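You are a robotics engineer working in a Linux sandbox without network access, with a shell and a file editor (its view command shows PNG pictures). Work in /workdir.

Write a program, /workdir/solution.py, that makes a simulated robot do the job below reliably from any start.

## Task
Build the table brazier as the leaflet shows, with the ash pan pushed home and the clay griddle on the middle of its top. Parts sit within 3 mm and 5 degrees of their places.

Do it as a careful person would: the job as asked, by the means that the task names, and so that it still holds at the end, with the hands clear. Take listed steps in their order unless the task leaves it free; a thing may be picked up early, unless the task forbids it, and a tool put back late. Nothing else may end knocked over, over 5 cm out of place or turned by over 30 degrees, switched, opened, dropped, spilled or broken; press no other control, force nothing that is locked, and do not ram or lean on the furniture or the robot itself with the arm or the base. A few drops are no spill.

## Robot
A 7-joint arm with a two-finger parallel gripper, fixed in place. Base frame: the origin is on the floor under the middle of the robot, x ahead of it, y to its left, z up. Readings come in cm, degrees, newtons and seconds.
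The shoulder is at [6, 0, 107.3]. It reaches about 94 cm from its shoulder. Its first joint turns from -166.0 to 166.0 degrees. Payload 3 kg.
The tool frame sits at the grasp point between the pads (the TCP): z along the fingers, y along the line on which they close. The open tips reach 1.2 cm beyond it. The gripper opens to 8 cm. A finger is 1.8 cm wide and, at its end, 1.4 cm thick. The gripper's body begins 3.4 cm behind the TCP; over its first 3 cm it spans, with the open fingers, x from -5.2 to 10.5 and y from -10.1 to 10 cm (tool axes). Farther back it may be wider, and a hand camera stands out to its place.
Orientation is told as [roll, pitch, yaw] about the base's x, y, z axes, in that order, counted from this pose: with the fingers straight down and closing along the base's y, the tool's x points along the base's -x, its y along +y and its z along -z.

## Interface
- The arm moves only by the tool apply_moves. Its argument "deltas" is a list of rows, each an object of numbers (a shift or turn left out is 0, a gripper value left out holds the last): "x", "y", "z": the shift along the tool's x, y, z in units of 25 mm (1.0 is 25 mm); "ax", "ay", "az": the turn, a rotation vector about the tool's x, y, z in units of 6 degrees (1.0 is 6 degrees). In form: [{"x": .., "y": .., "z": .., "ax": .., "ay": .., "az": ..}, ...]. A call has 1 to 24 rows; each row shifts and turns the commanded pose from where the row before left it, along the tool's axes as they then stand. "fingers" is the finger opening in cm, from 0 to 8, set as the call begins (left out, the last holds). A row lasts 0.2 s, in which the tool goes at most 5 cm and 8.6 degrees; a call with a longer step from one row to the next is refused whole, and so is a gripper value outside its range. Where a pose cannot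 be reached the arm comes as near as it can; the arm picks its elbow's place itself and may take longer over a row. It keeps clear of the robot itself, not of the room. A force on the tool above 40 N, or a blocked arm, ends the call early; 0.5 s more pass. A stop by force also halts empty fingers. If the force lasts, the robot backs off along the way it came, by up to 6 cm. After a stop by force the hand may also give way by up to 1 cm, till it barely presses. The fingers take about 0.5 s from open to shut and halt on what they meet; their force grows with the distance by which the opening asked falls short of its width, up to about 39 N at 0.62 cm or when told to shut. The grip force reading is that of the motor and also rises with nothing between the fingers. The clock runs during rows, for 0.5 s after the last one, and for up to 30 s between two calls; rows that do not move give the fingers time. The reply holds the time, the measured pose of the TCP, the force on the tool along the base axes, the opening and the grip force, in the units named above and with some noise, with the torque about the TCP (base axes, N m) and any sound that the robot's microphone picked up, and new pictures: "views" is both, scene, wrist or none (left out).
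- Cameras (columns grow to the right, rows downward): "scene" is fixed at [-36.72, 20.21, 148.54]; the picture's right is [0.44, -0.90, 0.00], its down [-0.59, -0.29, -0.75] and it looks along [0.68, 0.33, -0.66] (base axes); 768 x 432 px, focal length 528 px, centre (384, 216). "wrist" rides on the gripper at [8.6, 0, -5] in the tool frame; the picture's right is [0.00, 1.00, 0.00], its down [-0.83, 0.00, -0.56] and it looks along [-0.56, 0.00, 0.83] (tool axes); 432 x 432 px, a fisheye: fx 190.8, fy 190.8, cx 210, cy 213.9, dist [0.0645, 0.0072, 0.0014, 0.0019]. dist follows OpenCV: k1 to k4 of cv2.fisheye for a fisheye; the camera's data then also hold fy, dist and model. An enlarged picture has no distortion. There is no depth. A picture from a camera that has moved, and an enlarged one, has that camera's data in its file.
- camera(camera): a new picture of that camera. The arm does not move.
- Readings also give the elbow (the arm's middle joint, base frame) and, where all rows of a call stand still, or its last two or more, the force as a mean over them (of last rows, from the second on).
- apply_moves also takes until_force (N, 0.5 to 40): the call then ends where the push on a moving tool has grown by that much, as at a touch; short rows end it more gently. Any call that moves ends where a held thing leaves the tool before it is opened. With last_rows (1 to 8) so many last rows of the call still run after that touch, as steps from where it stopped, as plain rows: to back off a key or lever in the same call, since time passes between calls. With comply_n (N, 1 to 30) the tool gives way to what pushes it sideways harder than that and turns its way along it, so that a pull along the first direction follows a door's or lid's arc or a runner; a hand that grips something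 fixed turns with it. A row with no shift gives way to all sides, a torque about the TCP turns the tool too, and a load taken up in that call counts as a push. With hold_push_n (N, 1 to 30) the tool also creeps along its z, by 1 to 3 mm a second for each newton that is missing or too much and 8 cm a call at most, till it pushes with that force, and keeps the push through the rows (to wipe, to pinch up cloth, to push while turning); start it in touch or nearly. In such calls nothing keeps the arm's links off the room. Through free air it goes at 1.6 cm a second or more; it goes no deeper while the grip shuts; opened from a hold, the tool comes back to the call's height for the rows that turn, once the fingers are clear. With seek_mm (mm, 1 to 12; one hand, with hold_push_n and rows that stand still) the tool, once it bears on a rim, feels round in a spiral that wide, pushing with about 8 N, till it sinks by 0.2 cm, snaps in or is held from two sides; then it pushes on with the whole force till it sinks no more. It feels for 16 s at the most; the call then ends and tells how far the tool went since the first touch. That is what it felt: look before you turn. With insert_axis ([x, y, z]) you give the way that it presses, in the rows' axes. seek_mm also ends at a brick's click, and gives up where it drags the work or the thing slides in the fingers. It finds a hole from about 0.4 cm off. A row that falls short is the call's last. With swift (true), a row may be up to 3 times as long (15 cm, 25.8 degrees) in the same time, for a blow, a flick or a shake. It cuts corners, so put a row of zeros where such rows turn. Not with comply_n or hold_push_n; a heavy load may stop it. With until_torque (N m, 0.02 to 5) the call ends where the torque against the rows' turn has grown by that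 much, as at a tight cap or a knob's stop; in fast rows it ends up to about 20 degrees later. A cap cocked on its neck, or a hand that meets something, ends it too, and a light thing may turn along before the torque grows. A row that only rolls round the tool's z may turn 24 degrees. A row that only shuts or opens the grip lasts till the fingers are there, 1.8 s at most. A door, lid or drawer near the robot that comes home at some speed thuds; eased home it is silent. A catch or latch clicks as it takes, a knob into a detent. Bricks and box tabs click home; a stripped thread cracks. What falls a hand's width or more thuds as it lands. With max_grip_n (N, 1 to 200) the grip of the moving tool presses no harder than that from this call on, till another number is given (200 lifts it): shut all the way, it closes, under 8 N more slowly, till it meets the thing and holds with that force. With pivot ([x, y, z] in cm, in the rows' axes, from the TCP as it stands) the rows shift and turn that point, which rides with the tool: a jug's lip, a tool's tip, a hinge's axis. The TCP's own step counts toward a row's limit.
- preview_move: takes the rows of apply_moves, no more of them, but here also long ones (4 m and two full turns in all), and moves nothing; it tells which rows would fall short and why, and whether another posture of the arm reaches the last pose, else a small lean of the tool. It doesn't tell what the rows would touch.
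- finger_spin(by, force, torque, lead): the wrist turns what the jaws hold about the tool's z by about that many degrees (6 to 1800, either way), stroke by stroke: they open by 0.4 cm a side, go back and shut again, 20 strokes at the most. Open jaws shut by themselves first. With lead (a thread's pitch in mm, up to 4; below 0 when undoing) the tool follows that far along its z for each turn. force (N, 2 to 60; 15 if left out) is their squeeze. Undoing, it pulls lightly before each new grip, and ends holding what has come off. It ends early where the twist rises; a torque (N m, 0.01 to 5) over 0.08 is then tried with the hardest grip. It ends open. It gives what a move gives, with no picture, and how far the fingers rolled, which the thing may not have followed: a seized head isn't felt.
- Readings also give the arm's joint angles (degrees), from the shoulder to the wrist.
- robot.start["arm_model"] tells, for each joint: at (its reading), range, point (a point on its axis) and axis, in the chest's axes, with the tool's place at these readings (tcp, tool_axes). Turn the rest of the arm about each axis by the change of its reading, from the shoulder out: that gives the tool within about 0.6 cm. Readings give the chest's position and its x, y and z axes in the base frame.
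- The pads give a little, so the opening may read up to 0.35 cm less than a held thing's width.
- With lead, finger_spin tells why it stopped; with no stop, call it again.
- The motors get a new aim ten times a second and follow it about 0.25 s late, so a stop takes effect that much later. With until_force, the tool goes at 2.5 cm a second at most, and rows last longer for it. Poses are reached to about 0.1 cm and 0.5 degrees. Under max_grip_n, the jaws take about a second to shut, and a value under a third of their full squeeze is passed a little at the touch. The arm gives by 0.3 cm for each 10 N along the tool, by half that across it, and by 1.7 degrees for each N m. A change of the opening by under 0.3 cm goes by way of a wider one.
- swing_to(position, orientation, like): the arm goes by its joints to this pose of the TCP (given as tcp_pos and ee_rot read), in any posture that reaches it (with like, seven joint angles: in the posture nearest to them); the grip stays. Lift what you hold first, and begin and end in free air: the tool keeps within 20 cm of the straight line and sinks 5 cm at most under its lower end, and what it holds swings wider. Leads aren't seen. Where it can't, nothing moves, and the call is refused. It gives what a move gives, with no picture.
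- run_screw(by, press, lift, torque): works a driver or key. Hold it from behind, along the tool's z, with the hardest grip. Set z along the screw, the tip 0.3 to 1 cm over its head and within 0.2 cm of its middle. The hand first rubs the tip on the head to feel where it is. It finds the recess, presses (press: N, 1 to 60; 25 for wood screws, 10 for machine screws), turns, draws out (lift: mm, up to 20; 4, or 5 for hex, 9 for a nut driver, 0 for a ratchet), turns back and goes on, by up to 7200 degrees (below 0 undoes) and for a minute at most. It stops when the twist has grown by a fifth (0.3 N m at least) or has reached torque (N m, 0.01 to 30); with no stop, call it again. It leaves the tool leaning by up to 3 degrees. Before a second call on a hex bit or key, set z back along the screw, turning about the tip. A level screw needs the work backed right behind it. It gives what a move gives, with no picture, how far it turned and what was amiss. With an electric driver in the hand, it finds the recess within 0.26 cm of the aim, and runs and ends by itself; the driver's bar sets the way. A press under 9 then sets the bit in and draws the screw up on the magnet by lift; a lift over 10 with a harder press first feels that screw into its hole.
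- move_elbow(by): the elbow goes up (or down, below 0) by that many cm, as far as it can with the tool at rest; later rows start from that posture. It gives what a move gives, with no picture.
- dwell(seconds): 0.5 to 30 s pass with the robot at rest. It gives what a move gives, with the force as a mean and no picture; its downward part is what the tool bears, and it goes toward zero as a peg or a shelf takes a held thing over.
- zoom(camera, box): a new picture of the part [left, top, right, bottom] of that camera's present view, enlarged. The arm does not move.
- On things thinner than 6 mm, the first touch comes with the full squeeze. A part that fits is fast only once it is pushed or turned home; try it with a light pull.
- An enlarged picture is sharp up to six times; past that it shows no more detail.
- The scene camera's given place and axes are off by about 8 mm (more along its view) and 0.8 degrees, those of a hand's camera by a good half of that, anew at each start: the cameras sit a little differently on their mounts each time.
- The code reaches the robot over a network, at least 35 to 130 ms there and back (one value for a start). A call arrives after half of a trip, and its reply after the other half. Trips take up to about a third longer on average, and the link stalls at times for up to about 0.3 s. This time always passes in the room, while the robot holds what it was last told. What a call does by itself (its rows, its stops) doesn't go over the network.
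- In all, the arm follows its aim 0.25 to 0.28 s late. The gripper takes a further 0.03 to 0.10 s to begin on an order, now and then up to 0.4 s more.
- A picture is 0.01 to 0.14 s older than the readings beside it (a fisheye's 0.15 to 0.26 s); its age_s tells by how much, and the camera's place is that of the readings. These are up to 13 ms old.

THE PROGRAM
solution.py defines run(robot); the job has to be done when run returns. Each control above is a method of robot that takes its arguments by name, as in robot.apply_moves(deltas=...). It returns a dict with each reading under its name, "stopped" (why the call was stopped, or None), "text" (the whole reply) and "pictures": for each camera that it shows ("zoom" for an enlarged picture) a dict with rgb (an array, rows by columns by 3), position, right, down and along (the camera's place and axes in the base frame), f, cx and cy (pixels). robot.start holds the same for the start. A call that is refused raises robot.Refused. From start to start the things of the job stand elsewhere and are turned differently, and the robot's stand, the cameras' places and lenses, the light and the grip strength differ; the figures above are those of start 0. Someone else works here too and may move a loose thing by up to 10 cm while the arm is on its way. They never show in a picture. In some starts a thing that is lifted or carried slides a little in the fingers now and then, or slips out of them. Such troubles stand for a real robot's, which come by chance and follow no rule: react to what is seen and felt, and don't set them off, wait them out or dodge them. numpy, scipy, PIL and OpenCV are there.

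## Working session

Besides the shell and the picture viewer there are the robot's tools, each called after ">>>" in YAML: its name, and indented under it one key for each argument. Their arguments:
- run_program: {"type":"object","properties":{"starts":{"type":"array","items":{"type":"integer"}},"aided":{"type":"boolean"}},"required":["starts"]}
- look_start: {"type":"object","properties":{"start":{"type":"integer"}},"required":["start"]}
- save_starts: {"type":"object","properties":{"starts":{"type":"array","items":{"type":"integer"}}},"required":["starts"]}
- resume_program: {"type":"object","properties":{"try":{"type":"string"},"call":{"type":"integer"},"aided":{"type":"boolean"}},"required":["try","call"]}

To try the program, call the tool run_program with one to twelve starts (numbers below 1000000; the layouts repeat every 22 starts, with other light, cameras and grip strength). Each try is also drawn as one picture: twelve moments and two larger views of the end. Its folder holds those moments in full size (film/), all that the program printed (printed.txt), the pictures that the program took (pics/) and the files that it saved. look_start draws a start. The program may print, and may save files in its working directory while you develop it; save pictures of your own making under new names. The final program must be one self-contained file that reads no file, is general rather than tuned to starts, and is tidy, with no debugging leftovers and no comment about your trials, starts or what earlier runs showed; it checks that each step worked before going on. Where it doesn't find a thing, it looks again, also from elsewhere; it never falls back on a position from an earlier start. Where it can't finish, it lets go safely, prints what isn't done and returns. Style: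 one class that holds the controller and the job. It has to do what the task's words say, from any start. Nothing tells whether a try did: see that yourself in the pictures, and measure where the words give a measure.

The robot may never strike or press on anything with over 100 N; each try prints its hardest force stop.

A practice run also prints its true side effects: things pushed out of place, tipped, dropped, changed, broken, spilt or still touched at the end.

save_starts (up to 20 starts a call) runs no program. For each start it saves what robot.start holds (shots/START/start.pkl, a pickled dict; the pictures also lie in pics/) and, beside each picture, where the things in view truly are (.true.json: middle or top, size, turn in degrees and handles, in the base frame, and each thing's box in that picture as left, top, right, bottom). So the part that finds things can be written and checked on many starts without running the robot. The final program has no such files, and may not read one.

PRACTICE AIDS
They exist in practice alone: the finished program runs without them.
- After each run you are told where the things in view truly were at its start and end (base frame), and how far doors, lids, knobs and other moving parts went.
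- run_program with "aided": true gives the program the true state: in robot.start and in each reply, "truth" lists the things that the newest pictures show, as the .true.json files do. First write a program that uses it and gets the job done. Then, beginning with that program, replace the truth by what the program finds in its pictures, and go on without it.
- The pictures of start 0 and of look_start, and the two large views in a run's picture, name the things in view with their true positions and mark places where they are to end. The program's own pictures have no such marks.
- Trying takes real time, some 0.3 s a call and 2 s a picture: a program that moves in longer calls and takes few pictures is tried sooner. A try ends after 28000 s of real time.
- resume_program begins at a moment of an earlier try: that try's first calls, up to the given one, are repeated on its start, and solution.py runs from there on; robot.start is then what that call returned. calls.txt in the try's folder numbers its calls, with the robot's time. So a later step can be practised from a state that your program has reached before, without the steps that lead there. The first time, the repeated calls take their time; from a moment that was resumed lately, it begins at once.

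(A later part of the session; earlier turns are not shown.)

```bash
cd /workdir; cat src/h_move* src/j_plan*
```

```text
# ---------------------------------------------------------------- the job

KIT = ("pot frame", "griddle", "draught wall", "handle wall", "handle wall", "pierced wall", "rack", "grate",
       "ash pan")
TOLERANCES = {"ash pan": 0.22, "griddle": 0.2, "grate": 0.8}      # the grate is dark, and its walls keep it in place
SEARCH_STANCES = (((26, 0, 85), (26, -70, 60), (26, 70, 60)), ((34, 0, 55), (32, -120, 70), (32, 120, 70), (36, 30, 80)))
ROUNDS, PATIENCE = 16, 5                       # tries at a step: in all, and with one and the same mishap
TABLE_GUESS = 74.0
INLAND = 17.0                                  # the front wall, raised at the table's edge, could fall over it


class Builder:
    """Holds the robot and what is known of the table, and does the job."""

    def __init__(self, robot):
        self.robot, self.reply = robot, robot.start
        self.arm = arm_from(robot.start)
        self.bias = np.eye(4)
        self.lenses = {"wrist": np.eye(4), "scene": np.eye(4)}
        self.things, self.done, self.attempts = [], [], []
        self.base = self.held = self.dropped = self.ground = None
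        self.table = thing("table", shift(0, -99, TABLE_GUESS))

    # ------------------------------------------------------------ moving

    def reading(self):
        pose = shift(*self.reply["tcp_pos"])
        pose[:3, :3] = Rotation.from_euler("xyz", self.reply["ee_rot"], degrees=True).as_matrix()
        return pose @ DOWN

    def tool(self):
        return self.reading() @ self.bias

    def joints(self):
        return np.radians(self.reply["joint angles"])

    def level(self):
        return self.table.pose[2, 3]

    def others(self, *left_out):
        return [item for item in self.things if item is not self.held and all(item is not x for x in left_out)]

    def send(self, poses, **options):
        """Takes the tool through these poses, a row each. Tells whether nothing stopped it."""
        rows = []
        for before, after in zip([self.tool()] + poses, poses):
            step = inverse(before) @ after
            values = np.r_[step[:3, 3] / 2.5, np.degrees(rotation_vector(step)) / 6]
            rows.append(dict(zip(("x", "y", "z", "ax", "ay", "az"), map(float, values))))
        for first in range(0, len(rows), 24):
            self.reply = self.robot.apply_moves(deltas=rows[first:first + 24], **options)
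            if self.reply["stopped"]:
                break
        if self.held:
            item = self.held
            item.pose = self.tool() @ item.in_hand
            if "left the tool" in (self.reply["stopped"] or "") or self.reply["grip_width"] < 0.3 * item.grip.width:
                self.held, self.dropped = None, item
                raise RuntimeError(f"the {item.kind} slipped out of the fingers")
        return not self.reply["stopped"]

    def glide(self, goal, pace=1.5, **options):
        """A straight move at `pace` cm a row."""
        return self.send(between(self.tool(), goal, pace, 4 * pace if pace < 1.5 else 6), **options)

    def step(self, offset, pace=1.5, **options):
        """A straight move by an offset, with no turn."""
        return self.glide(shift(*offset) @ self.tool(), pace, **options)

    def bear(self, poses, force, **options):
        """Takes the tool through these poses while it keeps pressing down with this force."""
        return self.send(poses, hold_push_n=force, insert_axis=(-self.tool()[2, :3]).tolist(), **options)

    def rest(self, rows=1, **options):
        self.reply = self.robot.apply_moves(deltas=[{"x": 0.0}] * rows, **options)

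    def hand_room(self, tool, opening, obstacles):
        """The least gap between the hand and the obstacles or the table, which the fingers may come close to."""
        hand, table = blocks_at(tool, hand_boxes(opening)), blocks_of([self.table])
        body = clearance(hand[:len(HAND)], np.r_[obstacles, table])
        return body if body < -3 else min(body, clearance(hand[len(HAND):], obstacles), clearance(hand[len(HAND):], table) + 0.6)

    def arm_room(self, joints, obstacles, load=None):
        """The least gap between the wrist, with the blocks of its load, and the obstacles or the table."""
        solid = np.r_[obstacles, blocks_of([self.table])]
        return min(clearance(wrist_blocks(self.arm, joints), solid) - 0.5, 4 if load is None else clearance(load, solid))

    def ease(self, chains, openings, obstacles):
        """For chains of tool poses: how well the robot fits in at the worst of each; it does above 0.3."""
        merits = np.full(len(chains), 1.5)
        for n, opening in enumerate(np.broadcast_to(openings, len(chains))):
            for tool in chains[n][::-1]:
                if merits[n] > 0:
                    merits[n] = min(merits[n], self.hand_room(tool, opening, obstacles))
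        stops = [(n, tool) for n in np.flatnonzero(merits > 0) for tool in chains[n]]
        if stops:
            owners, (joints, slack) = [n for n, _ in stops], postures(self.arm, [tool for _, tool in stops])
            np.minimum.at(merits, owners, slack / 12)
            for n, angles in zip(owners, joints):
                if merits[n] > 0:
                    merits[n] = min(merits[n], self.arm_room(angles, obstacles))
        return merits

    def load(self, tool):
        """The blocks of what the hand holds, as it sits there and as it may come to hang."""
        item = self.held
        return item and np.concatenate([blocks_at(tool @ seat, item.part.boxes)
                                        for seat in (item.in_hand, inverse(item.grip.carried))])

    def inland(self, poses):
        """The poses, moved back so that the load does not hang near the table's edge."""
        walked, centre = lengths(poses), carry(inverse(self.tool()), middle(self.held))
        depths = np.array([carry(inverse(self.table.pose) @ pose, centre)[1] for pose in poses])
        back = np.min([INLAND - depths, 2 * walked, 0.6 * (walked[-1] - walked)], 0)
        return [shift(*max(amount, 0) * self.table.pose[:3, 1]) @ pose for amount, pose in zip(back, poses)]

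    def ways(self, goal):
        """Ways to a goal (up, across by the joints, down) as poses and rough joint angles.

        The lowest come first, and before all those that do not tip the load to and fro.
        """
        start = self.tool()
        outer = np.array([self.joints(), postures(self.arm, goal)[0][0]])
        low, high = sorted((start[2, 3], goal[2, 3]))
        rises = sorted(product((0, 1.5, 3, 6, 9, 13, 18, 24), (0, 5)), key=sum)
        heights = [(low, 0)] + [(high + rise, inward) for rise, inward in rises]
        for steady, (top, inward) in product((True, False) if self.held else (False,), heights):
            ends, inner = [start, goal], outer.copy()
            for n, pose in enumerate(ends):
                lift = max(top - pose[2, 3], 0) * Z - inward * outward(self.arm, pose)
                raised = [shift(*share * lift) @ pose for share in (1, 0.75, 0.5, 0.25)]
                angles, slack = postures(self.arm, raised, outer[n])
                if lift.any() and slack.max() > 2:
                    ends[n], inner[n] = raised[np.argmax(slack > 2)], angles[np.argmax(slack > 2)]
            across = np.linspace(*inner, int(np.degrees(np.ptp(inner, axis=0).max()) / 4) + 3)[1:-1]
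            arc = [ends[0], *forward(self.arm, across)[0], ends[1]]
            arc = steadied(arc) if steady else arc
            slope = 1.5 * np.minimum(lengths(arc), lengths(arc[::-1])[::-1])
            arc = [shift(z=np.clip(top - pose[2, 3], 0, most)) @ pose for pose, most in zip(arc, slope)]
            up, down = [start] + between(start, ends[0], 2, 9), between(ends[1], goal, 3, 9)
            poses = up + arc[1:] + down
            joints = np.r_[np.linspace(outer[0], inner[0], len(up)), across, np.linspace(inner[1], outer[1], len(down) + 1)]
            if self.held and self.held.kind == "draught wall":
                yield self.inland(poses), joints
                if top < high + 5:
                    continue
            yield poses, joints

    def route(self, goal):
        """The first way to a goal that keeps clear, or else the least bad one, and its merit."""
        obstacles, best = blocks_of(self.others()), (-9, None)
        for poses, seeds in self.ways(goal):
            joints, slack = postures(self.arm, poses, seeds)
            gaps = [min(self.hand_room(pose, self.reply["grip_width"], obstacles), self.arm_room(angles, obstacles, self.load(pose)))
                    for pose, angles in zip(poses, joints)]
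            wanted = [min(min(gaps[end], 0.6) + aside(pose, poses[end]) / 4 for end in (0, -1)) for pose in poses]
            lacking = np.maximum(np.minimum(wanted, 2) - gaps, 0)
            strained = np.any(slack[3:] < 0) or np.degrees(np.abs(np.diff(joints, axis=0)).max()) > 45
            merit = -lacking.max() - lacking.sum() / 30 - 0.7 * strained
            best = max(best, (merit, poses), key=lambda way: way[0])
            if merit > -0.25:
                break
        return best

    def travel(self, goal, **options):
        merit, poses = self.route(goal)
        if merit < -3:
            raise RuntimeError("there is no free way for the arm")
        if merit < -0.8:
            options["until_force"] = 5
        if not self.send(paced(poses, *((2.5, 6) if self.held else (4, 8))), **options):
            raise RuntimeError(f"the arm was stopped on its way ({self.reply['stopped']})")
        distance, angle = gap(self.tool(), goal)
        if distance > 1.5 or angle > 4:
            raise RuntimeError("the arm did not arrive")

    # ------------------------------------------------------------ planning

    def holds(self, item, poses, grips):
        """For each pose of an item and each grip, how well the hand comes to it. What was tried before counts less."""
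        chains = [[pose @ last for last in (grip.scoop + grip.rise)[-1:]] + approach(grip, pose) for pose in poses for grip in grips]
        merits = self.ease(chains, [grip.opening for grip in grips] * len(poses), blocks_of(self.others(item)))
        for attempt in self.attempts:
            merits -= 0.55 * np.array([np.abs((chain[-1] - attempt) * (5, 5, 5, 1)).max() < 0.8 for chain in chains])
        tall = blocks_of([other for other in self.others(item) if other.kind != "rack"])
        for n, (pose, grip) in enumerate(product(poses, grips)):
            if merits[n] > 0 and grip.scoop:
                raised = blocks_at(pose @ grip.scoop[-1] @ inverse(grip.carried), item.part.boxes)
                merits[n] = min(merits[n], 1 + 3 * clearance(raised, tall))
            elif merits[n] > 0 and grip.feel and abs(pose[2, 1]) < 0.998:      # it lies level once nothing props it up
                merits[n] = min(merits[n], clearance(blocks_at(pose, item.part.boxes), blocks_of(self.others(item))) - 0.5)
        return merits.reshape(len(poses), len(grips))

    def fittings(self, item, places):
        """The grips on an item, each with one of these places and how well it brings the item there."""
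        grips = [Record(**vars(grip), place=place @ twin)
                 for grip in grips_for(item) for place in places for twin in SYMMETRY[item.kind]]
        chains = np.array([[pose @ grip.carried for pose in way_home(item.kind, self.base.pose @ grip.place, grip.short)]
                           for grip in grips])
        _, firsts, alike = np.unique(chains.round(3), axis=0, return_index=True, return_inverse=True)
        merits = self.ease(chains[firsts], [grips[n].release for n in firsts], blocks_of(self.others(item)))
        for grip, merit in zip(grips, merits[alike.ravel()]):
            grip.merit = merit
        return grips

    def best_grip(self, item, grips, need):
        """The best of these grips among those that reach the item where it is, or None."""
        ranked = [(min(merit, grip.merit) + (merit + grip.merit) / 10 - grip.cost
                   - gap(item.pose, self.base.pose @ grip.place)[1] / 900, grip)
                  for grip, merit in zip(grips, self.holds(item, [item.pose], grips)[0]) if merit > need]
        return max(ranked, key=lambda option: option[0])[1] if ranked else None

    def borne(self, item, pose):
        """Would the table, or the rack or the base if the item rests on that, bear it in this pose?"""
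        centre = carry(pose @ inverse(item.pose), middle(item))
        if lowest(blocks_at(pose, item.part.boxes)) > self.level() + 0.6:
            if self.on_base(item):
                return np.abs(carry(inverse(self.base.pose), centre)[:2]).max() < 6
            return any(np.all(np.abs(carry(inverse(rack.pose), centre)[:2]) < (5.8, 4.6 if lies_flat(item) else 9))
                       for rack in self.things if rack.kind == "rack")
        return (cv2.pointPolygonTest(self.ground, tuple(centre[:2]), True) > 3
                or item.fallen and abs(carry(inverse(self.base.pose), centre)[0]) < 42
                and 2 < carry(inverse(self.table.pose), centre)[1] < 12)

    def free(self, item, poses, margin):
        """Those of the poses in which an item is borne and clear of all else."""
        obstacles = blocks_of(self.others(item))
        return [pose for pose in poses
                if self.borne(item, pose) and clearance(blocks_at(pose, item.part.boxes), obstacles) > margin]

    def slide_for(self, item, grips, need, leans):
        """The shortest slide that brings an item within reach of one of the grips: a press and a shift, or None."""
        obstacles = blocks_of(self.others(item))
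        if leans:
            ways, steps = [sign * unit(np.cross(item.pose[:3, 1], Z)) for sign in (1, -1)], np.arange(2, 5.1, 0.5)
            presses = [shove for way in ways for shove in shoves_for(item, way)]
        else:
            ways, steps = [self.base.pose[:3, :3] @ turn(Z, angle)[:3, 0] for angle in range(0, 360, 15)], np.arange(2, 27, 2)
            presses = presses_for(item, outward(self.arm, item.pose), heading(self.base.pose[:3, 0]))
        for press, merit in zip(presses, self.holds(item, [np.eye(4)], presses)[0]):
            press.merit = min(merit, 1) - press.cost if merit > need else -9
        presses = sorted((press for press in presses if press.merit > -9), key=lambda press: -press.merit)[:80]
        margin, best = min(0.8, clearance(blocks_of([item]), obstacles)) - 0.2, (-9, None)
        grips = list({np.array([grip.pose] + grip.rise).tobytes(): grip for grip in grips}.values())
        costs = np.array([grip.cost for grip in grips]) - min(grip.cost for grip in grips)
        for length in steps if presses else ():
            poses = [shift(*length * way) @ item.pose for way in ways]
            kept = [bool(self.free(item, [pose], margin - 0.2 * leans)) for pose in poses]
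            ways, poses = list(compress(ways, kept)), list(compress(poses, kept))
            if not ways or best[0] > 1.2 - length / 20:
                break
            merits = self.holds(item, poses, grips)
            merits = np.where(merits > need, np.minimum(merits, 1.2) - costs / 2, -9).max(1)
            for n in np.argsort(-merits)[:4]:
                if merits[n] - length / 20 > best[0] + 0.01:
                    fitting = [press for press in presses if press.way is None or press.way is ways[n]]
                    chains = [[shift(*part * length * ways[n]) @ press.pose for part in (1, 0.66, 0.33)] for press in fitting]
                    usable = np.flatnonzero(self.ease(chains, 0, obstacles) > need)
                    if len(usable):
                        best = merits[n] - length / 20, (fitting[usable[0]], length * ways[n])
        return best[1]

    def resting_places(self, item):
        """Poses in which an item can be put down: on the table, but a wall on its side in the rack, to lean on its handle."""
        if item.kind == "handle wall":
            leanings = [half @ shift(y=-0.38) @ turn(X, -28) @ turn(Y, -90 * side) @ shift(6.3 * side, 0, -WALL_HEIGHT / 2)
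                        for half in QUARTERS[::2] for side in (1, -1)]
            poses = [rack.pose @ shift(x, y, RACK_FLOOR + 0.2) @ leaning for rack in self.things if rack.kind == "rack"
                     for x in (0, 2.5, -2.5) for y in RACK_GAPS for leaning in leanings]
            return self.free(item, [pose for pose in poses if pose[:3, 1] @ self.table.pose[:3, 1] > 0], 0)
        rest = RESTS[item.kind][0][0]
        return self.free(item, [self.base.pose @ shift(x, y) @ turn(Z, yaw) @ rest for x in range(-40, 51, 3)
                                for y in range(-20, 31, 3) for yaw in range(0, 360, 30)], 1.2)

    def stopover_for(self, item, grips, need):
        """A grip and a pose at which to put an item down, so that one of these grips reaches it; or None."""
        firsts = lifts_for(item)
        firsts = [grip for grip, merit in zip(firsts, self.holds(item, [item.pose], firsts)[0]) if merit > need]
        poses = self.resting_places(item) if firsts else []
        poses.sort(key=lambda pose: np.linalg.norm(pose[:2, 3] - item.pose[:2, 3]) + gap(pose, item.pose)[1] / 20)
        best = None
        for batch in (poses[n:n + 30] for n in range(0, len(poses), 30)):
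            for pose, later in zip(batch, self.holds(item, batch, grips).max(1)):
                if later > (best[0] if best else need):
                    merits = self.holds(item, [pose], firsts)[0]
                    n = np.argmax(np.minimum(merits, 1) - [grip.cost / 2 for grip in firsts] - 9 * (merits < need))
                    if min(later, merits[n]) > (best[0] if best else need):
                        best = min(later, merits[n]), firsts[n], pose
            if best and best[0] > 0.9:
                break
        return best and best[1:]
```

```bash
cd /workdir; cat src/k_handle* src/l_job*
```

```text
    # ------------------------------------------------------------ handling

    def come_to(self, item, grip, views):
        """Brings the hand above its place at an item, and looks once more. Gives the rest of the way."""
        self.travel(approach(grip, item.pose)[0], fingers=float(grip.opening))
        if not self.remeasure(item, views + self.look(points_of(item))):
            raise RuntimeError(f"the {item.kind} is no longer where it was")
        self.attempts.append(item.pose @ grip.pose)
        return approach(grip, item.pose)[1:]

    def take(self, item, grip, views):
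        """Grips an item and lifts it clear."""
        near, goal = self.come_to(item, grip, views)
        free = self.glide(near, until_force=6) and self.step(goal[:3, 3] - self.tool()[:3, 3], 0.4, until_force=5)
        if not free and gap(self.tool(), goal)[0] > 0.35:
            raise RuntimeError(f"the hand met something on the way to the {item.kind}")
        if grip.feel:
            self.glide(goal @ shift(z=grip.feel), 0.1, until_force=3)
        if grip.scoop:
            goal, self.dropped = item.pose @ grip.scoop[-1], item
            self.send(paced([self.tool()] + [item.pose @ pose for pose in grip.scoop], 0.3, 3), until_force=10)
            for opening in np.arange(grip.opening - 1.2, 0.6, -1.2):
                self.rest(fingers=float(opening))
        self.rest(4, fingers=0.0)
        if not max(0.3 * grip.width, grip.width - 0.5) < self.reply["grip_width"] < grip.width + 0.3:
            raise RuntimeError(f"the fingers did not get the {item.kind}")
        off = inverse(goal) @ self.tool()
        kept = np.r_[off[:3, 3], rotation_vector(off)] * (1, 0, 1, 0, 1, 0)
        height = ENTRIES[item.kind] + 1.2 if self.on_base(item) else 3
        rise = [item.pose @ pose for pose in grip.rise]
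        unsure = item.fallen or grip.width > 0.5
        become(item, thing(item.kind, item.pose))
        self.held, self.dropped, item.grip, item.source = item, None, grip, self.tool()
        item.in_hand = inverse(grip.carried @ nudge(kept))
        risen = not rise or self.send(paced([self.tool()] + rise, 0.4, 3), until_force=15)
        if not (risen and self.step(height * Z, 0.5, until_force=15)):
            raise RuntimeError(f"the {item.kind} did not come free")
        self.rest(3)
        if item.kind.endswith("wall") and -self.reply["ft_force"][2] > WALL_WEIGHT + 1:
            raise RuntimeError(f"something came up with the {item.kind}")
        if unsure:
            self.sight(over_base=False)

    def on_base(self, item):
        return np.abs(carry(inverse(self.base.pose), middle(item))[:2]).max() < 7.5

    def servo(self, pose, tolerance=0.045):
        """Brings the held item to a pose, correcting until its lowest points are there."""
        item = self.held
        points = item.part.points[item.part.points[:, 2] < item.part.points[:, 2].min() + 0.05]
        slack = tolerance * np.array([3 if item.kind.endswith("wall") else 1, 1, 3])
        for attempt in range(7):
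            error = (carry(inverse(pose) @ item.pose, points) - points).mean(0)
            if gap(pose, item.pose)[1] > 0.35 + 0.05 * attempt:
                self.glide(pose @ inverse(item.in_hand), 0.4, until_force=6)
            elif np.any(np.abs(error) > slack):
                self.step(-pose[:3, :3] @ np.where(np.abs(error) > 0.2, error, 0.65 * error), 0.4, until_force=6)
            else:
                break

    def sweep(self, way):
        """Draws the held wall across the tops of the posts, bearing on them lightly. Tells whether it sank in."""
        item, rim = self.held, self.held.pose[2, 3]
        for _ in range(4):
            self.bear([shift(*length * way) @ self.tool() for length in (0.04, 0.08, 0.12)], 2)
            if item.pose[2, 3] < rim - 0.16:
                return True
        return False

    def enter(self, place):
        """Brings the held item's lower edge in between the posts or over the pins, feeling for the way."""
        item = self.held
        wall, aslant = item.kind.endswith("wall"), gap(item.grip.hang, np.eye(4))[1] > 1
        first, enough = 0.4 if aslant else 0.65, 1.4 if wall else 0.42

        def depth():
            return mouth[2, 3] - item.pose[2, 3]

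        for number, offset in enumerate(trials(item.kind)):
            if wall or number < 2 or number % 3 == 0:
                self.sight()
            mouth = shift(z=ENTRIES[item.kind]) @ self.base.pose @ place
            self.servo(shift(z=0.4) @ mouth @ offset @ item.grip.hang)
            self.step((depth() - first) * Z, 0.08, until_force=3)
            if wall and depth() < first - 0.2 and self.sweep(-mouth[:3, 1]) and depth() < first:
                self.step((depth() - first) * Z, 0.08, until_force=3)
            for force in (4, 6, 8) if aslant and depth() > 0.2 else ():
                upright = shift(*item.pose[:3, 3] - mouth[:3, 3] - 0.3 * Z) @ mouth
                poses = [pose @ inverse(item.in_hand) for pose in between(item.pose, upright, 0.1, 1.5)]
                if self.send(poses, until_force=force):
                    break
            for _ in range(3):
                if wall and 0.15 < depth() < enough and not self.step((depth() - enough - 0.2) * Z, 0.15, until_force=4):
                    self.bear([self.tool()] * 4, 4, comply_n=1.5)
            if depth() > enough:
                return
            self.step(max(depth() + 0.45, 0.8) * Z)
        raise RuntimeError(f"the {item.kind} does not go in")

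    def feed(self, place):
        """Brings the held ash pan through the notch and in between the rails, trying to either side if it catches."""
        item = self.held
        self.sight()
        start, _, inside = way_home(item.kind, self.base.pose @ place)

        def short():
            return (inside - item.pose)[:3, 3] @ inside[:3, 1]

        for x in (0, 0, 0.15, -0.15, 0.3, -0.3):
            self.servo(start @ shift(x), 0.06)
            if self.step(short() * inside[:3, 1], 0.3, until_force=5):
                return
            start = inside @ shift(y=-short() - 0.5)
        raise RuntimeError("the ash pan does not go through the notch")

    def sink(self, level):
        """Lowers the held item till it rests. Tells whether it does so at about this height."""
        item, stalls = self.held, 0
        while stalls < 3:
            above = item.pose[2, 3] - level
            if above > 0.7 and not self.step(-(above - 0.45) * Z, 0.4, until_force=6):
                self.rest(4, comply_n=1.5)
            elif not self.step(-(item.pose[2, 3] - level + 0.5) * Z, 0.1, until_force=4) and item.pose[2, 3] < level + 0.35:
                return True
            stalls += item.pose[2, 3] - level > above - 0.4 or item.pose[2, 3] < level
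        return False

    def let_go(self):
        item, self.held = self.held, None
        self.rest(3, fingers=float(item.grip.release))
        back = self.tool() @ shift(z=-(2.2 if item.grip.short else 0.8))
        self.send([back] + between(back, shift(z=5) @ back, 1.5, 6), until_force=10)

    def fit_in(self, place):
        """Brings the held item to its place on the base and lets go."""
        item = self.held
        self.travel(way_home(item.kind, self.base.pose @ place)[0] @ item.grip.hang @ inverse(item.in_hand))
        if item.kind == "ash pan":
            self.feed(place)
            place = place @ shift(y=-PAN_SHORT)
        elif item.kind == "griddle":
            self.sight()
            self.servo(shift(z=0.5) @ self.base.pose @ place)
        else:
            self.enter(place)
        level = (self.base.pose @ place)[2, 3]
        if item.grip.short:
            self.step((level + item.grip.short - item.pose[2, 3]) * Z, 0.3, until_force=5)
        rests = not item.grip.short and self.sink(level)
        if not rests and not item.kind.endswith("wall"):
            raise RuntimeError(f"the {item.kind} does not come to rest where it should")
        self.let_go()
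        if item.pose[2, 3] < level + 1:
            item.pose, item.placed = self.base.pose @ place, True
        else:
            self.dropped = item

    def put_down(self, pose):
        """Sets the held item down on the table or on the rack."""
        item = self.held
        self.travel(shift(z=3) @ pose @ inverse(item.in_hand))
        self.sink(pose[2, 3])
        self.let_go()
        become(item, thing(item.kind, pose, item.kind.endswith("wall")))

    def put_back(self):
        """Lowers the held item where it was taken, or else where it is, till it touches, and lets go."""
        item = self.held
        try:
            if self.on_base(item):
                self.step(max(self.level() + PIN_TOP + 0.5 - item.pose[2, 3], 0) * Z, 0.5, until_force=15)
            self.travel(shift(z=4) @ item.source)
            self.servo(shift(z=4) @ item.source @ item.in_hand)
        except RuntimeError as mishap:
            print(mishap)
        if self.held:
            self.step((self.level() - lowest(blocks_of([item])) - 0.3) * Z, 0.3, until_force=4)
            self.let_go()
            self.dropped = item

    def push_home(self, pan):
        """Pushes the ash pan in with the shut fingers until it stops."""
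        home = self.base.pose @ PLACES[pan.kind]
        short = -carry(inverse(home), pan.pose[:3, 3])[1]
        chains = [[shift(z=z) @ home @ shift(y=-y) @ push for y, z in ((short + 1, 3), (short + 1, 0), (0, 0))]
                  for push in pushes()]
        above, start, end = chains[np.argmax(self.ease(chains, 0, blocks_of(self.others(pan))))]
        self.travel(above, fingers=0.0)
        if not self.glide(start, 0.8, until_force=6):
            raise RuntimeError("the hand met something on the way to the ash pan's knob")
        for _ in range(4):
            short = (end - self.tool())[:3, 3] @ home[:3, 1]
            if short < 0.9 or self.step(home[:3, 1] * (short - 0.8), 0.3, until_force=6):
                self.step(home[:3, 1] * 1.3, 0.08, until_force=4)
                break
        pan.pose = home @ shift(y=min(0, (self.tool() - end)[:3, 3] @ home[:3, 1]))
        self.step(-2 * home[:3, 1] + Z)

    def slide(self, item, press, offset, views):
        """Slides an item with the shut fingers, bearing on it or pushing it from the side."""
        _, goal = self.come_to(item, Record(**{**vars(press), "pose": inverse(item.pose) @ press.pose}), views)
        if not self.glide(shift(z=0.6 * (press.way is None)) @ goal, 0.8, until_force=5):
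            raise RuntimeError(f"the hand met something on the way to the {item.kind}")
        if press.way is not None:
            self.step(0.6 * press.way, 0.3, until_force=6)
        elif self.step(-(1.1 + 2.5 * item.fallen) * Z, 0.1, until_force=4) or self.tool()[2, 3] > goal[2, 3] + 0.4:
            raise RuntimeError(f"the fingers did not come to bear on the {item.kind}")
        start = self.tool()
        if press.way is None:
            self.bear([start] * 3, 7)
            self.bear(between(self.tool(), shift(*offset) @ self.tool(), 0.4, 6), 7)
        else:
            self.step(offset, 0.4, until_force=6)
        item.pose = shift(*(self.tool()[:2, 3] - start[:2, 3])) @ item.pose
        if press.way is not None:
            self.step(-0.7 * press.way)
        self.step(4 * Z, 1.0, until_force=10)

    # ------------------------------------------------------------ the job

    def offset(self, item, place):
        """How far an item is from a place; sixteen degrees count for a centimetre."""
        goals = [thing(item.kind, self.base.pose @ place @ twin) for twin in SYMMETRY[item.kind]]
        return min(max(np.linalg.norm(middle(item) - middle(goal)), gap(goal.pose, item.pose)[1] / 16) for goal in goals)

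    def at_home(self, item, place):
        return self.offset(item, place) < TOLERANCES.get(item.kind, 0.3)

    def slides(self, item):
        """The ways in which an item may be slid: pushed lengthwise as it leans (True) or borne on (False)."""
        if not item.kind.endswith("wall"):
            return [False] * (item.kind == "grate" and not self.on_base(item))
        handle_up = item.kind == "handle wall" and item.pose[2, 1] > 0.9
        return [True] * bool(item.fallen and abs(item.pose[2, 1]) < 0.985 and not handle_up) + [False] * bool(lies_flat(item))

    def advance(self, item, place, views):
        """Takes an item to its place, or else to where it can be taken from."""
        if item.kind == "ash pan" and item.placed:
            return self.push_home(item)
        goals = [place]
        if item.kind == "handle wall" and lies(item) and place is WALL_PLACES["right"]:
            goals.append(WALL_PLACES["left"])
        options = [self.fittings(item, [goal]) for goal in goals]
        for need, sideways in ((0.7, False), (0.3, False), (0.3, True), (0.1, True))[item.fallen:]:
            usable = [[grip for grip in grips if grip.merit > need and (sideways or grip.feel or not grip.short)] for grips in options]
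            for grips in filter(None, usable):
                grip = self.best_grip(item, grips, need)
                if grip:
                    self.take(item, grip, views)
                    return self.fit_in(grip.place)
            grips = sum(usable, [])
            for leans in self.slides(item) if grips else ():
                slide = self.slide_for(item, grips, need, leans)
                if slide:
                    return self.slide(item, *slide, views)
            stopover = grips and self.stopover_for(item, grips, need)
            if stopover:
                self.take(item, stopover[0], views)
                return self.put_down(stopover[1])
        for need, leans in product((0.5, 0.1), self.slides(item)):
            slide = lifts_for(item) and self.slide_for(item, lifts_for(item), need, leans)
            if slide:
                return self.slide(item, *slide, views)
        raise RuntimeError(f"the hand cannot get at the {item.kind}")

    def choose(self, kind):
        """The item of this kind to work on next: one that is begun, else the one that is easiest to take."""
        def waiting():
            return [item for item in self.things if item.kind == kind]

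        def trouble(item):
            merit = self.holds(item, [item.pose], grips_for(item)).max()
            return 2 * lies(item) - 4 * item.placed - np.clip(merit, -0.5, 1)

        if not waiting():
            self.survey([])
        if not waiting():
            raise RuntimeError(f"the {kind} is nowhere to be seen")
        return min(waiting(), key=trouble)

    def recover(self):
        """Frees the hand after a mishap."""
        try:
            if self.held:
                self.put_back()
            else:
                self.step(4 * Z, 0.8, until_force=10, fingers=min(8.0, self.reply["grip_width"] + 1.5))
        except (RuntimeError, self.robot.Refused) as mishap:
            print(mishap)

    def work_on(self, kind, place):
        """Looks at a part of this kind and takes it a step nearer to its place. Tells whether it sits there already."""
        if self.dropped:
            self.find_again()
        item = self.choose(kind)
        views = self.locate(item, place)
        if not self.at_home(item, place):
            self.advance(item, place, views)
            return False
        self.base.part, self.things = joined(self.base.part, item.part, place), self.others(item)
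        self.done.append(kind)
        return True

    def take_stock(self):
        self.survey(self.calibrate())
        self.ground = footprint(self.things)
        return True

    def persist(self, work, *details):
        """Repeats a piece of work till it tells of success, or the same mishap keeps coming. Tells which it was."""
        mishaps = []
        for _ in range(ROUNDS):
            try:
                if work(*details):
                    return True
            except (RuntimeError, self.robot.Refused) as mishap:
                print(mishap)
                mishaps.append(str(mishap))
                self.recover()
                if mishaps.count(mishaps[-1]) == PATIENCE:
                    break
        return False

    def build(self):
        if not (self.persist(self.take_stock) and all(self.persist(self.work_on, *step) for step in STEPS)):
            print("Not done:", ", ".join(kind for kind, _ in STEPS[len(self.done):]))


def run(robot):
    Builder(robot).build()
```

```bash
cd /workdir; cat src/i_look*; cat work/make.py work/debug.py work/sm.sh work/lg.sh
```

```text
    # ------------------------------------------------------------ looking

    def view_of(self, picture, name):
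        seat = shift(*picture["position"])
        seat[:3, :3] = Rotation.from_matrix(np.c_[picture["right"], picture["down"], picture["along"]]).as_matrix()
        if name == "wrist":
            self.bias = inverse(self.reading()) @ seat @ inverse(CAMERA_MOUNT)
        boxes = hand_boxes(self.reply["grip_width"])
        return Record(rgb=cv2.GaussianBlur(picture["rgb"].astype(np.float32), (0, 0), 0.7), name=name, seat=seat,
                      f=picture["f"], cx=picture["cx"], cy=picture["cy"], dist=picture.get("dist"),
                      cone=np.cos(np.radians(61)), camera=seat @ self.lenses[name],
                      hand=(self.tool(), np.delete(boxes, [3, 4], 0) if name == "wrist" else boxes))

    def enlarge(self, view, points):
        """An enlargement round these points, as a list of one view or none."""
        local = carry(inverse(view.camera), points)
        pixels = project(view, local)
        pixels = pixels[in_picture(view, local, pixels, 0)]
        if len(pixels) < 2:
            return []
        size = np.array(view.rgb.shape[1::-1])
        half = np.clip(np.ptp(pixels, axis=0).max() / 2 + 10, 36, 160)
        centre = np.clip((pixels.min(0) + pixels.max(0)) / 2, half, size - half)
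        box = [int(value) for value in np.r_[centre - half, centre + half]]
        return [self.view_of(self.robot.zoom(camera=view.name, box=box)["pictures"]["zoom"], view.name)]

    def look(self, *targets):
        """The hand camera's view, and an enlargement of each set of points."""
        self.rest(views="wrist")
        view = self.view_of(self.reply["pictures"]["wrist"], "wrist")
        return [view] + [close for points in targets for close in self.enlarge(view, points)]

    def stance(self, target, distance, azimuth, elevation):
        """The tool pose from which the hand camera sees a point well clear of the fingers."""
        bearing = heading(target - self.arm.points[0]) + azimuth
        return (shift(*target) @ turn(Z, bearing) @ turn(Y, elevation - 65) @ DOWN @ turn(Y, -25)
                @ shift(z=-distance) @ turn(Y, 25) @ shift(*-CAMERA_MOUNT[:3, 3]))

    def look_round(self, target, stances, *targets):
        """Views of a point from those of the stances that the arm can take."""
        views = []
        for stance in stances:
            pose = self.stance(target, *stance)
            if self.ease([[pose]], 8, blocks_of(self.others()))[0] > 0.7:
                self.travel(pose)
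                views += self.look(*targets)
        return views

    def find_base(self):
        scene = self.robot.start["pictures"]["scene"]
        aim = scene["position"] + np.multiply(scene["along"], (TABLE_GUESS - scene["position"][2]) / scene["along"][2])
        shoulder = shift(*self.arm.points[0])
        for swing, radius in ((0, 50), (-25, 55), (25, 45), (-55, 50), (55, 50)):
            self.travel(shoulder @ turn(Z, heading(aim - shoulder[:3, 3]) + swing) @ shift(radius, 0, 5) @ DOWN, fingers=8.0)
            views = self.look()
            base = search(views, "base", np.r_[self.tool()[:2, 3], TABLE_GUESS], 28, [])
            if base and base.score > SURE["base"]:
                return base, views
        raise RuntimeError("the base is nowhere to be seen")

    def calibrate(self):
        """Measures the base, and with it how the cameras sit. Gives the views that it took."""
        self.base, views = self.find_base()
        base = self.base
        leaflet = thing("leaflet", base.pose @ LEAFLET)
        self.things = [base, leaflet]
        stances = ((23, 80, 62), (22, 0, 85), (26, 0, 48), (23, -80, 62))
        views += self.look_round(carry(base.pose, (0, 0, 7)), stances, points_of(base))
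        base.pose, lens = fit(views[1:], base.part, base.pose, (2, 2, 2, 0, 0, 10), ROUGH + FINE, [],
                              lens_freedom=(0.5, 0.5, 0.5, 1, 1, 1))
        self.lenses["wrist"] = lens
        for view in views:
            view.camera = view.seat @ lens
        if support(views[1:], base.part, base.pose, [])[0] < SURE["base"]:
            raise RuntimeError("the base could not be measured")
        self.table = table_edge([view for view in views[1:] if view.dist is not None], base, screens_of([base]))
        leaflet.pose, _ = fit(views, leaflet.part, base.pose @ LEAFLET, (2, 2, 0.1, 3, 0.1, 3), (2.5, 2) + ROUGH,
                              screens_of([base]))
        return views

    def missing(self):
        kinds = list(KIT)
        for kind in self.done + [item.kind for item in self.things]:
            if kind in kinds:
                kinds.remove(kind)
        return kinds

    def spot(self, views, centre, radius, strictness):
        """Adds those of the missing parts that the views show."""
        wide = [view for view in views if view.dist is not None]
        for kind in self.missing():
            item = search(wide, kind, centre, radius, self.others())
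            if item and item.score > strictness * convincing(item):
                self.things.append(item)

    def survey(self, views):
        """Looks over the table until the whole kit is found."""
        rounds = ((((20, 2), (30, -45, 75)), ((32, 8), (34, 0, 60)), ((20, 4), (31, 45, 68))),
                  (((-20, 3), (32, 0, 75)), ((18, -3), (26, 0, 88)), ((36, 0), (30, -30, 72)), ((22, 12), (30, 20, 65))),
                  (((-22, 8), (28, 40, 65)), ((0, 12), (27, -60, 75)), ((20, -4), (27, -70, 60)), ((38, 0), (28, 40, 65))))
        for spots, strictness in zip(rounds, (1, 0.9, 0.7)):
            if self.missing():
                for (x, y), stance in spots:
                    views = views + self.look_round(carry(self.base.pose, (x, y, 0)), [stance])
                self.spot(views, carry(self.base.pose, (10, 3, 0)), 45, strictness)

    def viewpoint(self, item, tried):
        """The stance that shows most of an item, and from a side that was not yet tried."""
        target, points = middle(item), points_of(item)[::7]
        options = [self.stance(target, distance, azimuth, elevation) for distance in (20, 26)
                   for azimuth in range(-90, 91, 30) for elevation in (45, 60, 75)]
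        merits = np.minimum(self.ease([[pose] for pose in options], 8, blocks_of(self.others())), 1.4)
        for n, pose in enumerate(options):
            eye = carry(pose, CAMERA_MOUNT[:3, 3])
            seen = 1 - hidden(points, eye, screens_of(self.others(item))).mean()
            fresh = min([np.linalg.norm(unit(eye - target) - unit(old - target)) for old in tried] + [0.6])
            facing = min(abs(unit(eye - target) @ item.pose[:3, 1]), 0.4) if item.kind.endswith("wall") else 0
            merits[n] += 3 * (seen + fresh + facing) - np.linalg.norm(eye - target) / 20 - 9 * (merits[n] < 0.6)
        return options[int(np.argmax(merits))]

    def remeasure(self, item, views, radius=0):
        """Corrects an item's pose from fresh views, searching this far round it too. Tells whether it was found."""
        others = self.others(item)
        screens, guesses = screens_of(others), [item]
        if item.kind == "grate" and not item.placed:
            guesses += [thing(item.kind, item.pose @ slot, item.fallen) for slot in NEXT_SLOTS[1:]]
        if radius:
            guesses += filter(None, [search(views, item.kind, np.r_[middle(item)[:2], self.level()], radius, others)])
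        fits = [settled(views, guess, ROUGH[2:] + FINE[3:], screens) for guess in guesses]
        fits[0] = rocked(views, fits[0], screens)
        found = max(fits, key=lambda fitted: fitted.score + 0.04 * (fitted is fits[0]))
        latest = settled([view for view in views if np.array_equal(view.seat, views[-1].seat)], found, (), screens)
        faint = 0.4 if item.kind == "pierced wall" and not item.fallen else 0.8
        if found.score < convincing(found) or latest.count > 40 and latest.score < faint * convincing(found):
            return False
        become(item, found)
        return True

    def locate(self, item, place):
        """Looks at an item and corrects its pose. Gives the views.

        What has fallen, or was put on the base and seems out of place, is looked at from a second side.
        """
        views, tried = [], []
        for _ in range(4):
            before = middle(item)
            self.travel(self.viewpoint(item, tried))
            views += self.look(points_of(item))
            tried.append(views[-1].camera[:3, 3])
            if item.placed:
                self.follow_base(views)
            if item.fallen and len(tried) < 2:
                continue
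            if not self.remeasure(item, views, 0 if item.placed and len(tried) < 2 else 14):
                views = views[-2:]
            elif np.linalg.norm(middle(item) - before) > 4:
                tried = []
            elif len(tried) > 1 or not item.placed or self.offset(item, place) > 1.5 or self.at_home(item, place):
                for other in filter(lies, self.others(item)):
                    if np.linalg.norm(middle(other) - middle(item)) < 15:
                        self.remeasure(other, views)
                return views
        self.dropped = item
        raise RuntimeError(f"the {item.kind} is not where it was")

    def find_again(self):
        """Looks round for the item that has fallen or is lost, however it may lie now, and at what it may have moved."""
        item, self.dropped = self.dropped, None
        self.things, views = self.others(item), []
        centre = np.r_[middle(item)[:2], self.level()]
        for stances, radius in zip(SEARCH_STANCES, (14, 24)):
            views += self.look_round(centre + 5 * Z, stances)
            self.follow_base(views)
            others = self.others()
            found = [search(views, item.kind, centre, radius, others), search_fallen(views, item.kind, centre, radius, others)]
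            for place in (place for kind, place in STEPS[len(self.done):][:2] if kind == item.kind):
                pose = self.base.pose @ place @ shift(y=-PAN_SHORT * (item.kind == "ash pan"))
                found.append(settled(views, thing(item.kind, pose, placed=True), ROUGH[1:] + FINE[3:], screens_of(others)))
            found = [fitted for fitted in found if fitted and lowest(blocks_of([fitted])) > self.level() - 1]
            best = max(found, key=lambda fitted: fitted.score - 0.05 * fitted.fallen, default=None)
            if best and best.score > convincing(best) + 0.1 * (radius < 20):
                self.things.append(best)
                break
        for other in self.others(self.base, best):
            if np.linalg.norm(middle(other) - centre) < 24 and other.kind in KIT:
                self.remeasure(other, views)

    def from_afar(self, item):
        """The fixed camera's view of an item, trued up on the base, as a list of one view or none."""
        base = self.base
        whole = self.view_of(self.robot.start["pictures"]["scene"], "scene")
        points = np.r_[points_of(item), points_of(base)]
        views = self.enlarge(whole, np.r_[points + 2 * Z, points - 2 * Z])
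        views = [view for view in views if true_up(view, base, screens_of(self.things, base))]
        for view in views:
            self.lenses["scene"] = inverse(view.seat) @ view.camera
        return views

    def follow_base(self, views):
        """Corrects the pose of the base, and of all that is built on it."""
        base, screens = self.base, screens_of(self.things, self.base)
        latest = [view for view in views if view.dist is not None][-1:]
        pose, _ = fit(views, base.part, base.pose, (0.3, 0.3, 0.03, 0, 0, 1), ROUGH[3:] + FINE[3:], screens)
        share, count = support(latest, base.part, pose, screens)
        if share < 0.4 and count > 150:
            rough = [fit(latest, base.part, base.pose @ shift(x, y), FLAT, (2.5, 2) + ROUGH + FINE[4:], screens)[0]
                     for x, y in product(np.arange(-9, 10, 3), repeat=2)]
            shares = [support(latest, base.part, guess, screens)[0] for guess in rough]
            if max(shares) > max(share + 0.15, 0.45):
                pose = rough[np.argmax(shares)]
        moved = pose @ inverse(base.pose)
        for item in self.things:
            if item.placed or item is base:
                item.pose = moved @ item.pose

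    def sight(self, over_base=True):
        """Measures how the held item sits in the fingers, and the base in the same pictures."""
        item, tool = self.held, self.tool()
        posts = points_of(self.base)[self.base.part.points[:, 2] > POST_TOP - 0.2]
        views = self.look(np.r_[points_of(item), posts]) if over_base else self.look()
        tool = self.tool()
        item.pose = tool @ item.in_hand
        if over_base:
            self.follow_base(views)
            views += self.from_afar(item)
        item.pose = in_fingers(views, item, tool @ shift(z=PAD), screens_of(self.things, item))
        item.in_hand = inverse(tool) @ item.pose
        return views

import sys,glob,pickle,base64
src=''.join(open(f).read() for f in sorted(glob.glob('/workdir/src/*.py')))
a=sys.argv[1:]
if 'final' not in a:
    src+=open('/workdir/work/debug.py').read()
    for x in a:
        if x.endswith('.py'): src+=open(x).read()
        if ':' in x:
            run,call=x.split(':')
            st=pickle.load(open(f'/workdir/runs/{run}/state{call}.pkl','rb'))
            from dev import load
            st['arm']=vars(load('a','e')['arm_from'](pickle.load(open('/workdir/shots/0/start.pkl','rb'))))
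            src=src.replace('self.arm = arm_from(robot.start)','self.arm = None')
            src+=f'RESUME=({call},{base64.b64encode(pickle.dumps(st))!r})\n'
open('/workdir/solution.py','w').write(src)
compile(src,'s','exec');print(len(src.split('\n')),'lines')


# ================================================================ development only
import pickle, time, traceback, os, warnings; warnings.simplefilter("ignore", UserWarning)
_LOG = open('log.txt', 'w'); _N = [0]; _CALLS = [0]; _B = [None]
def _log(*a): print(*a, file=_LOG, flush=True)
def _rel(P, ref=None):
    if ref is None: ref = _B[0].base.pose if _B[0].base else np.eye(4)
    D = inverse(ref) @ P
    return '(%.2f %.2f %.2f | %.1f %.1f %.1f)' % (*D[:3, 3], *Rotation.from_matrix(D[:3, :3]).as_euler('xyz', degrees=True))
def _overlay(v, things):
    im = np.clip(v.rgb[..., ::-1], 0, 255).astype(np.uint8).copy()
    im = cv2.resize(im, None, fx=1.5, fy=1.5, interpolation=cv2.INTER_CUBIC)
    for o in things:
        m = match(v, v.camera, o.part, o.pose, screens_of(things, o), 0.1)
        if m is None: continue
        hit = (m.clear > 0.12) & (np.abs(m.offsets) < np.maximum(1.1, 0.06 * m.scale))
        for p, h in zip(m.pixels, hit): cv2.circle(im, tuple(np.round(((p + .5) * 1.5 - .5) * 8).astype(int)), 8, (0, 255, 0) if h else (255, 0, 255), -1, cv2.LINE_AA, 3)
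    return im
def _save(label, views, things):
    ims = [_overlay(v, things) for v in views[-6:]]
    if not ims: return
    h = max(i.shape[0] for i in ims)
    _N[0] += 1; name = 'd%03d_%s' % (_N[0], label.replace(' ', '_'))
    cv2.imwrite(name + '.jpg', np.hstack([np.pad(i, ((0, h - i.shape[0]), (0, 0), (0, 0))) for i in ims]))
    pickle.dump(([dict(vars(v), rgb=np.round(v.rgb).astype(np.uint8)) for v in views], _state(_B[0])), open(name + '.pkl', 'wb'))
    return name
def _state(b):
    return dict(lenses=b.lenses, bias=b.bias, things=[{k: (vars(v) if isinstance(v, Record) else v) for k, v in vars(t).items() if k != 'part'} for t in b.things],
                held=[t is b.held for t in b.things], dropped=[t is b.dropped for t in b.things], rest={k: v for k, v in vars(b).items() if k not in ('robot', 'reply', 'arm', 'bias', 'lenses', 'things', 'base', 'held', 'dropped', 'scene', 'calibrate', 'survey', 'table', '_truth') and not callable(v)}, table=b.table.pose)
class _Robot:
    def __init__(s, r): s.r = r; s.start = r.start; s.Refused = r.Refused
    def __getattr__(s, n):
        def f(**k):
            r = getattr(s.r, n)(**k); _CALLS[0] += 1
            if n not in ('zoom', 'camera', 'preview_move'):
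                T = shift(*r['tcp_pos']); T[:3, :3] = Rotation.from_euler('xyz', r['ee_rot'], degrees=True).as_matrix()
                _log('   #%d t%.1f %s%s %s' % (_CALLS[0], r['t'], n[:5], len(k.get('deltas', '')), {a: (round(v, 2) if isinstance(v, float) else v) for a, v in k.items() if a != 'deltas'}), _rel(T), 'F', r.get('mean force', r['ft_force']), 'T', r['wrist_torque'], 'w', r['grip_width'], r['grasp_force'],
                     'q', np.round(r['joint angles']).astype(int).tolist() if len(k.get('deltas', '')) > 6 else '', r['stopped'] or '',
                     ' '.join(l for l in r['text'].split('\n') if any(w in l for w in ('reach', 'sound', 'heard', 'thud', 'click', 'short'))))
            if r.get('truth'): _B[0]._truth = r['truth']
            return r
        return f
def _truth_of(kind):
    return [(t['centre'], t['yaw'], t['tilt']) for t in getattr(_B[0], '_truth', []) if kind in t['name']]
def _err(it):
    T = _truth_of(it.kind)
    if not T: return ''
    c, yaw, tilt = min(T, key=lambda t: np.linalg.norm(middle(it) - t[0]))
    return 'err %s tilt %.0f/%d' % ((middle(it) - c).round(1), slant(it.pose[:3, 2]), tilt)
def _wrap(name, before=None, after=None):
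    f = getattr(Builder, name, None)
    if f is None: return
    def g(self, *a, **k):
        ctx = before(self, *a, **k) if before else None
        try: r = f(self, *a, **k)
        except RuntimeError as e:
            if not getattr(e, 'told', 0): _log('RAISE in', name, e); e.told = 1
            raise
        if after: after(self, ctx, r, *a, **k)
        return r
    setattr(Builder, name, g)
_VIEWS = [[]]
_wrap('look', after=lambda s, c, r, *a, **k: _VIEWS.__setitem__(0, r))
_wrap('calibrate', after=lambda s, c, r: _log('CAL', _rel(s.base.pose, np.eye(4)), 'lens', _rel(s.lenses['wrist'], np.eye(4)), 'table', _rel(s.table.pose)))
_wrap('spot', after=lambda s, c, r, views, *a: _log('SPOT', _save('spot', [v for v in views if v.dist is not None], s.things), 'missing', s.missing(), *['\n     %s %.2f %s' % (t.kind, getattr(t, 'score', 0), _rel(t.pose)) for t in s.things]))
_wrap('remeasure', before=lambda s, it, v, *a, **k: it.pose, after=lambda s, c, r, it, v, *a, **k: _log('REMEASURE', it.kind, r, _rel(it.pose), 'change', _rel(it.pose, c), _err(it), _save('re_' + it.kind, v, s.things)))
def _sight(s, c, r, *a, **k):
    it = s.held
    _log('SIGHT', it.kind, 'base', _rel(s.base.pose, c[1]), 'item', _rel(it.pose), 'from grip', _rel(it.in_hand @ it.grip.carried, np.eye(4)), ['%.2f/%d' % support([v], it.part, it.pose, screens_of(s.things, it), True) for v in r], _err(it), _save('sight_' + it.kind, r, s.things))
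_wrap('sight', before=lambda s, *a, **k: (s.held.in_hand, s.base.pose), after=_sight)
_wrap('follow_base', before=lambda s, *a: s.base.pose, after=lambda s, c, r, v: _log('   BASE', _rel(s.base.pose, c), '%.2f/%d' % support(v, s.base.part, s.base.pose, screens_of(s.things, s.base))))
_wrap('slide', before=lambda s, it, press, off, *a: _log('SLIDE', it.kind, _rel(press.pose @ DOWN), (off @ s.base.pose[:3, :3]).round(1), 'shove' * (press.way is not None)))
_ALL = [[]]
_wrap('look_round', after=lambda s, c, r, *a, **k: _ALL[0].extend(r))
def _again(s):
    _log('AGAIN call', _CALLS[0]); pickle.dump(_state(s), open('state%d.pkl' % _CALLS[0], 'wb')); _ALL[0] = []; return s.dropped
_wrap('find_again', before=_again, after=lambda s, c, r: _log('FOUND', *['%s %.2f %s fallen %s placed %s %s' % (t.kind, t.score, _rel(t.pose), t.fallen, t.placed, _err(t)) for t in s.things[-1:] if t.kind == c.kind and hasattr(t, 'score')], _save('again', _ALL[0], s.things)))
_wrap('glide', after=lambda s, c, r, *a, **k: _log('      @', _rel(s.held.pose)) if s.held else None)
_wrap('sweep', after=lambda s, c, r, *a: _log('SWEEP', r, _rel(s.held.pose)))
_wrap('route', after=lambda s, c, r, *a: _log('   route %.1f %d' % (r[0], len(r[1]))) if r[0] < -0.2 else None)
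_wrap('take', before=lambda s, it, grip, *a: _log('TAKE', it.kind, _rel(grip.carried @ DOWN, np.eye(4)), 'open', grip.opening, 'scoop %.0f short %.1f' % (gap(grip.pose, grip.carried)[1], grip.short)))
def _install(s, work, *a, **k):
    if a: _log('INSTALL', a[0], 'call', _CALLS[0], 'cpu %.0f' % time.process_time()); pickle.dump(_state(s), open('state%d.pkl' % _CALLS[0], 'wb'))
_wrap('persist', before=_install)
Builder.install = lambda s, *a: s.persist(s.work_on, *a)
def _round(s, *a, **k):
    _log('ROUND call', _CALLS[0]); pickle.dump(_state(s), open('state%d.pkl' % _CALLS[0], 'wb'))
_wrap('choose', before=_round)
for _n in ('push_home', 'put_down', 'travel', 'enter', 'sink', 'let_go', 'locate', 'advance'): _wrap(_n)
_print = print
def print(*a, **k):
    if k or a[0].__class__ is str and a[0].startswith(('calls', 'Not done')): _print(*a, **k)
    else: _log('PRINT', *a)
def run(robot):
    b = _B[0] = Builder(_Robot(robot)); t0 = time.time()
    try:
        if RESUME:
            import base64
            st = pickle.loads(base64.b64decode(RESUME[1])); _CALLS[0] = RESUME[0] + 1
            b.lenses, b.bias = st['lenses'], st['bias']; vars(b).update(st['rest']); b.arm = Record(**st['arm'])
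            b.things = [Record(part=(FALLEN if t.get('fallen') else SHAPES)[t['kind']], **{k: (Record(**v) if isinstance(v, dict) else v) for k, v in t.items()}) for t in st['things']]
            for t in b.things: t.fallen = getattr(t, 'fallen', False)
            b.dropped = next((t for t, d in zip(b.things, st.get('dropped', [hasattr(t, 'origin') for t in b.things])) if d), None)
            b.base = b.things[0]; b.table.pose = st.get('table', b.base.pose @ shift(y=-18.9))
            for t in b.things: t.pose[:3, :3] = Rotation.from_matrix(t.pose[:3, :3]).as_matrix()
            if 'done' not in st['rest']:
                n = sum(t.placed for t in b.things); b.things = [t for t in b.things if not t.placed]; b.done = [k for k, _ in STEPS[:n]]
            for k, p in STEPS[:len(b.done)]: b.base.part = joined(b.base.part, SHAPES[k], p)
            b.calibrate = lambda *a: []
            b.robot.start = dict(b.robot.start, pictures=robot.camera(camera='scene')['pictures'])
        EXPERIMENT(b)
    except Exception:
        traceback.print_exc(file=_LOG); _print(traceback.format_exc()[-100:])
    print('calls', _CALLS[0], 't', b.reply['t'], 'real %.0f cpu %.0f' % (time.time() - t0, time.process_time()))
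def EXPERIMENT(b):
    if RESUME: all(b.install(*step) for step in STEPS[len(b.done):])
    else: b.build()
RESUME = None
#!/bin/bash
# summary of runs
for p in "$@"; do for d in /workdir/runs/$p*; do echo "== $(basename $d) $(tail -1 $d/printed.txt)"; python3 - $d <<'P'
import sys,re
out=[];n=0
for l in open(sys.argv[1]+'/log.txt'):
    m=re.match(r' +#(\d+)',l)
    if m: n=int(m[1])
    if l.startswith('INSTALL'): out.append('| '+l[8:].split(' call')[0].split()[0][:5]+'@%s'%l.split('call ')[1].split()[0])
    elif l.startswith('TAKE'): out.append('T')
    elif l.startswith('SWEEP'): out.append('w'+l.split()[1][0])
    elif l.startswith('SLIDE'): out.append('slide')
    elif l.startswith('SIGHT'): out.append('s')
    elif l.startswith('SPOT') and '[]' not in l: out.append('spot'+l[l.index('['):].strip())
    elif l.startswith('REMEASURE') and 'False' in l: out.append('lost')
    elif l.startswith('RAISE'): out.append('<%d %s>'%(n,l[9:].strip()))
    elif l.startswith('   route'): out.append('route'+l.split()[1])
    elif re.match(r'\w*Error|\w*Refused',l): out.append(l.strip()[:200])
    if m and re.search('thud|above 40|blocked',l): out.append('!%d'%n)
print(' '.join(out)[:900])
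P
done; done
#!/bin/bash
# usage: lg.sh runprefix [from-regex] [lines] [width]; calls are joined with the held pose
cd /workdir/runs/$1*; python3 - "$2" "${3:-80}" "${4:-200}" <<'P'
import sys,re
L=[]
for l in open('log.txt').read().split('\n'):
    if re.match(r'  File|    [a-z~^]| {6,}[~^]',l) or "'views'" in l: continue
    l=re.sub(r'insert_axis.: \[.*?\]','',l); l=re.sub(r'; the commanded pose.*?one| T \[.*?\]| q +(?=$| )| q \[.*?\]|: the force on the tool changed by as.*|apply|\{\}|\'','',l).replace('until_force','uf').replace('the force on the tool changed by as much as asked','F').replace('stopped in row','STOP')
    if l.startswith('      @') and L: L[-1]=re.sub(r'\(.*?\)','@'+l[8:],L[-1],count=1)
    else: L.append(re.sub(' +',' ',l))
k=next((i for i,l in enumerate(L) if re.search(sys.argv[1],l)),0)
print('\n'.join(l[:int(sys.argv[3])] for l in L[k:k+int(sys.argv[2])]))
P
```

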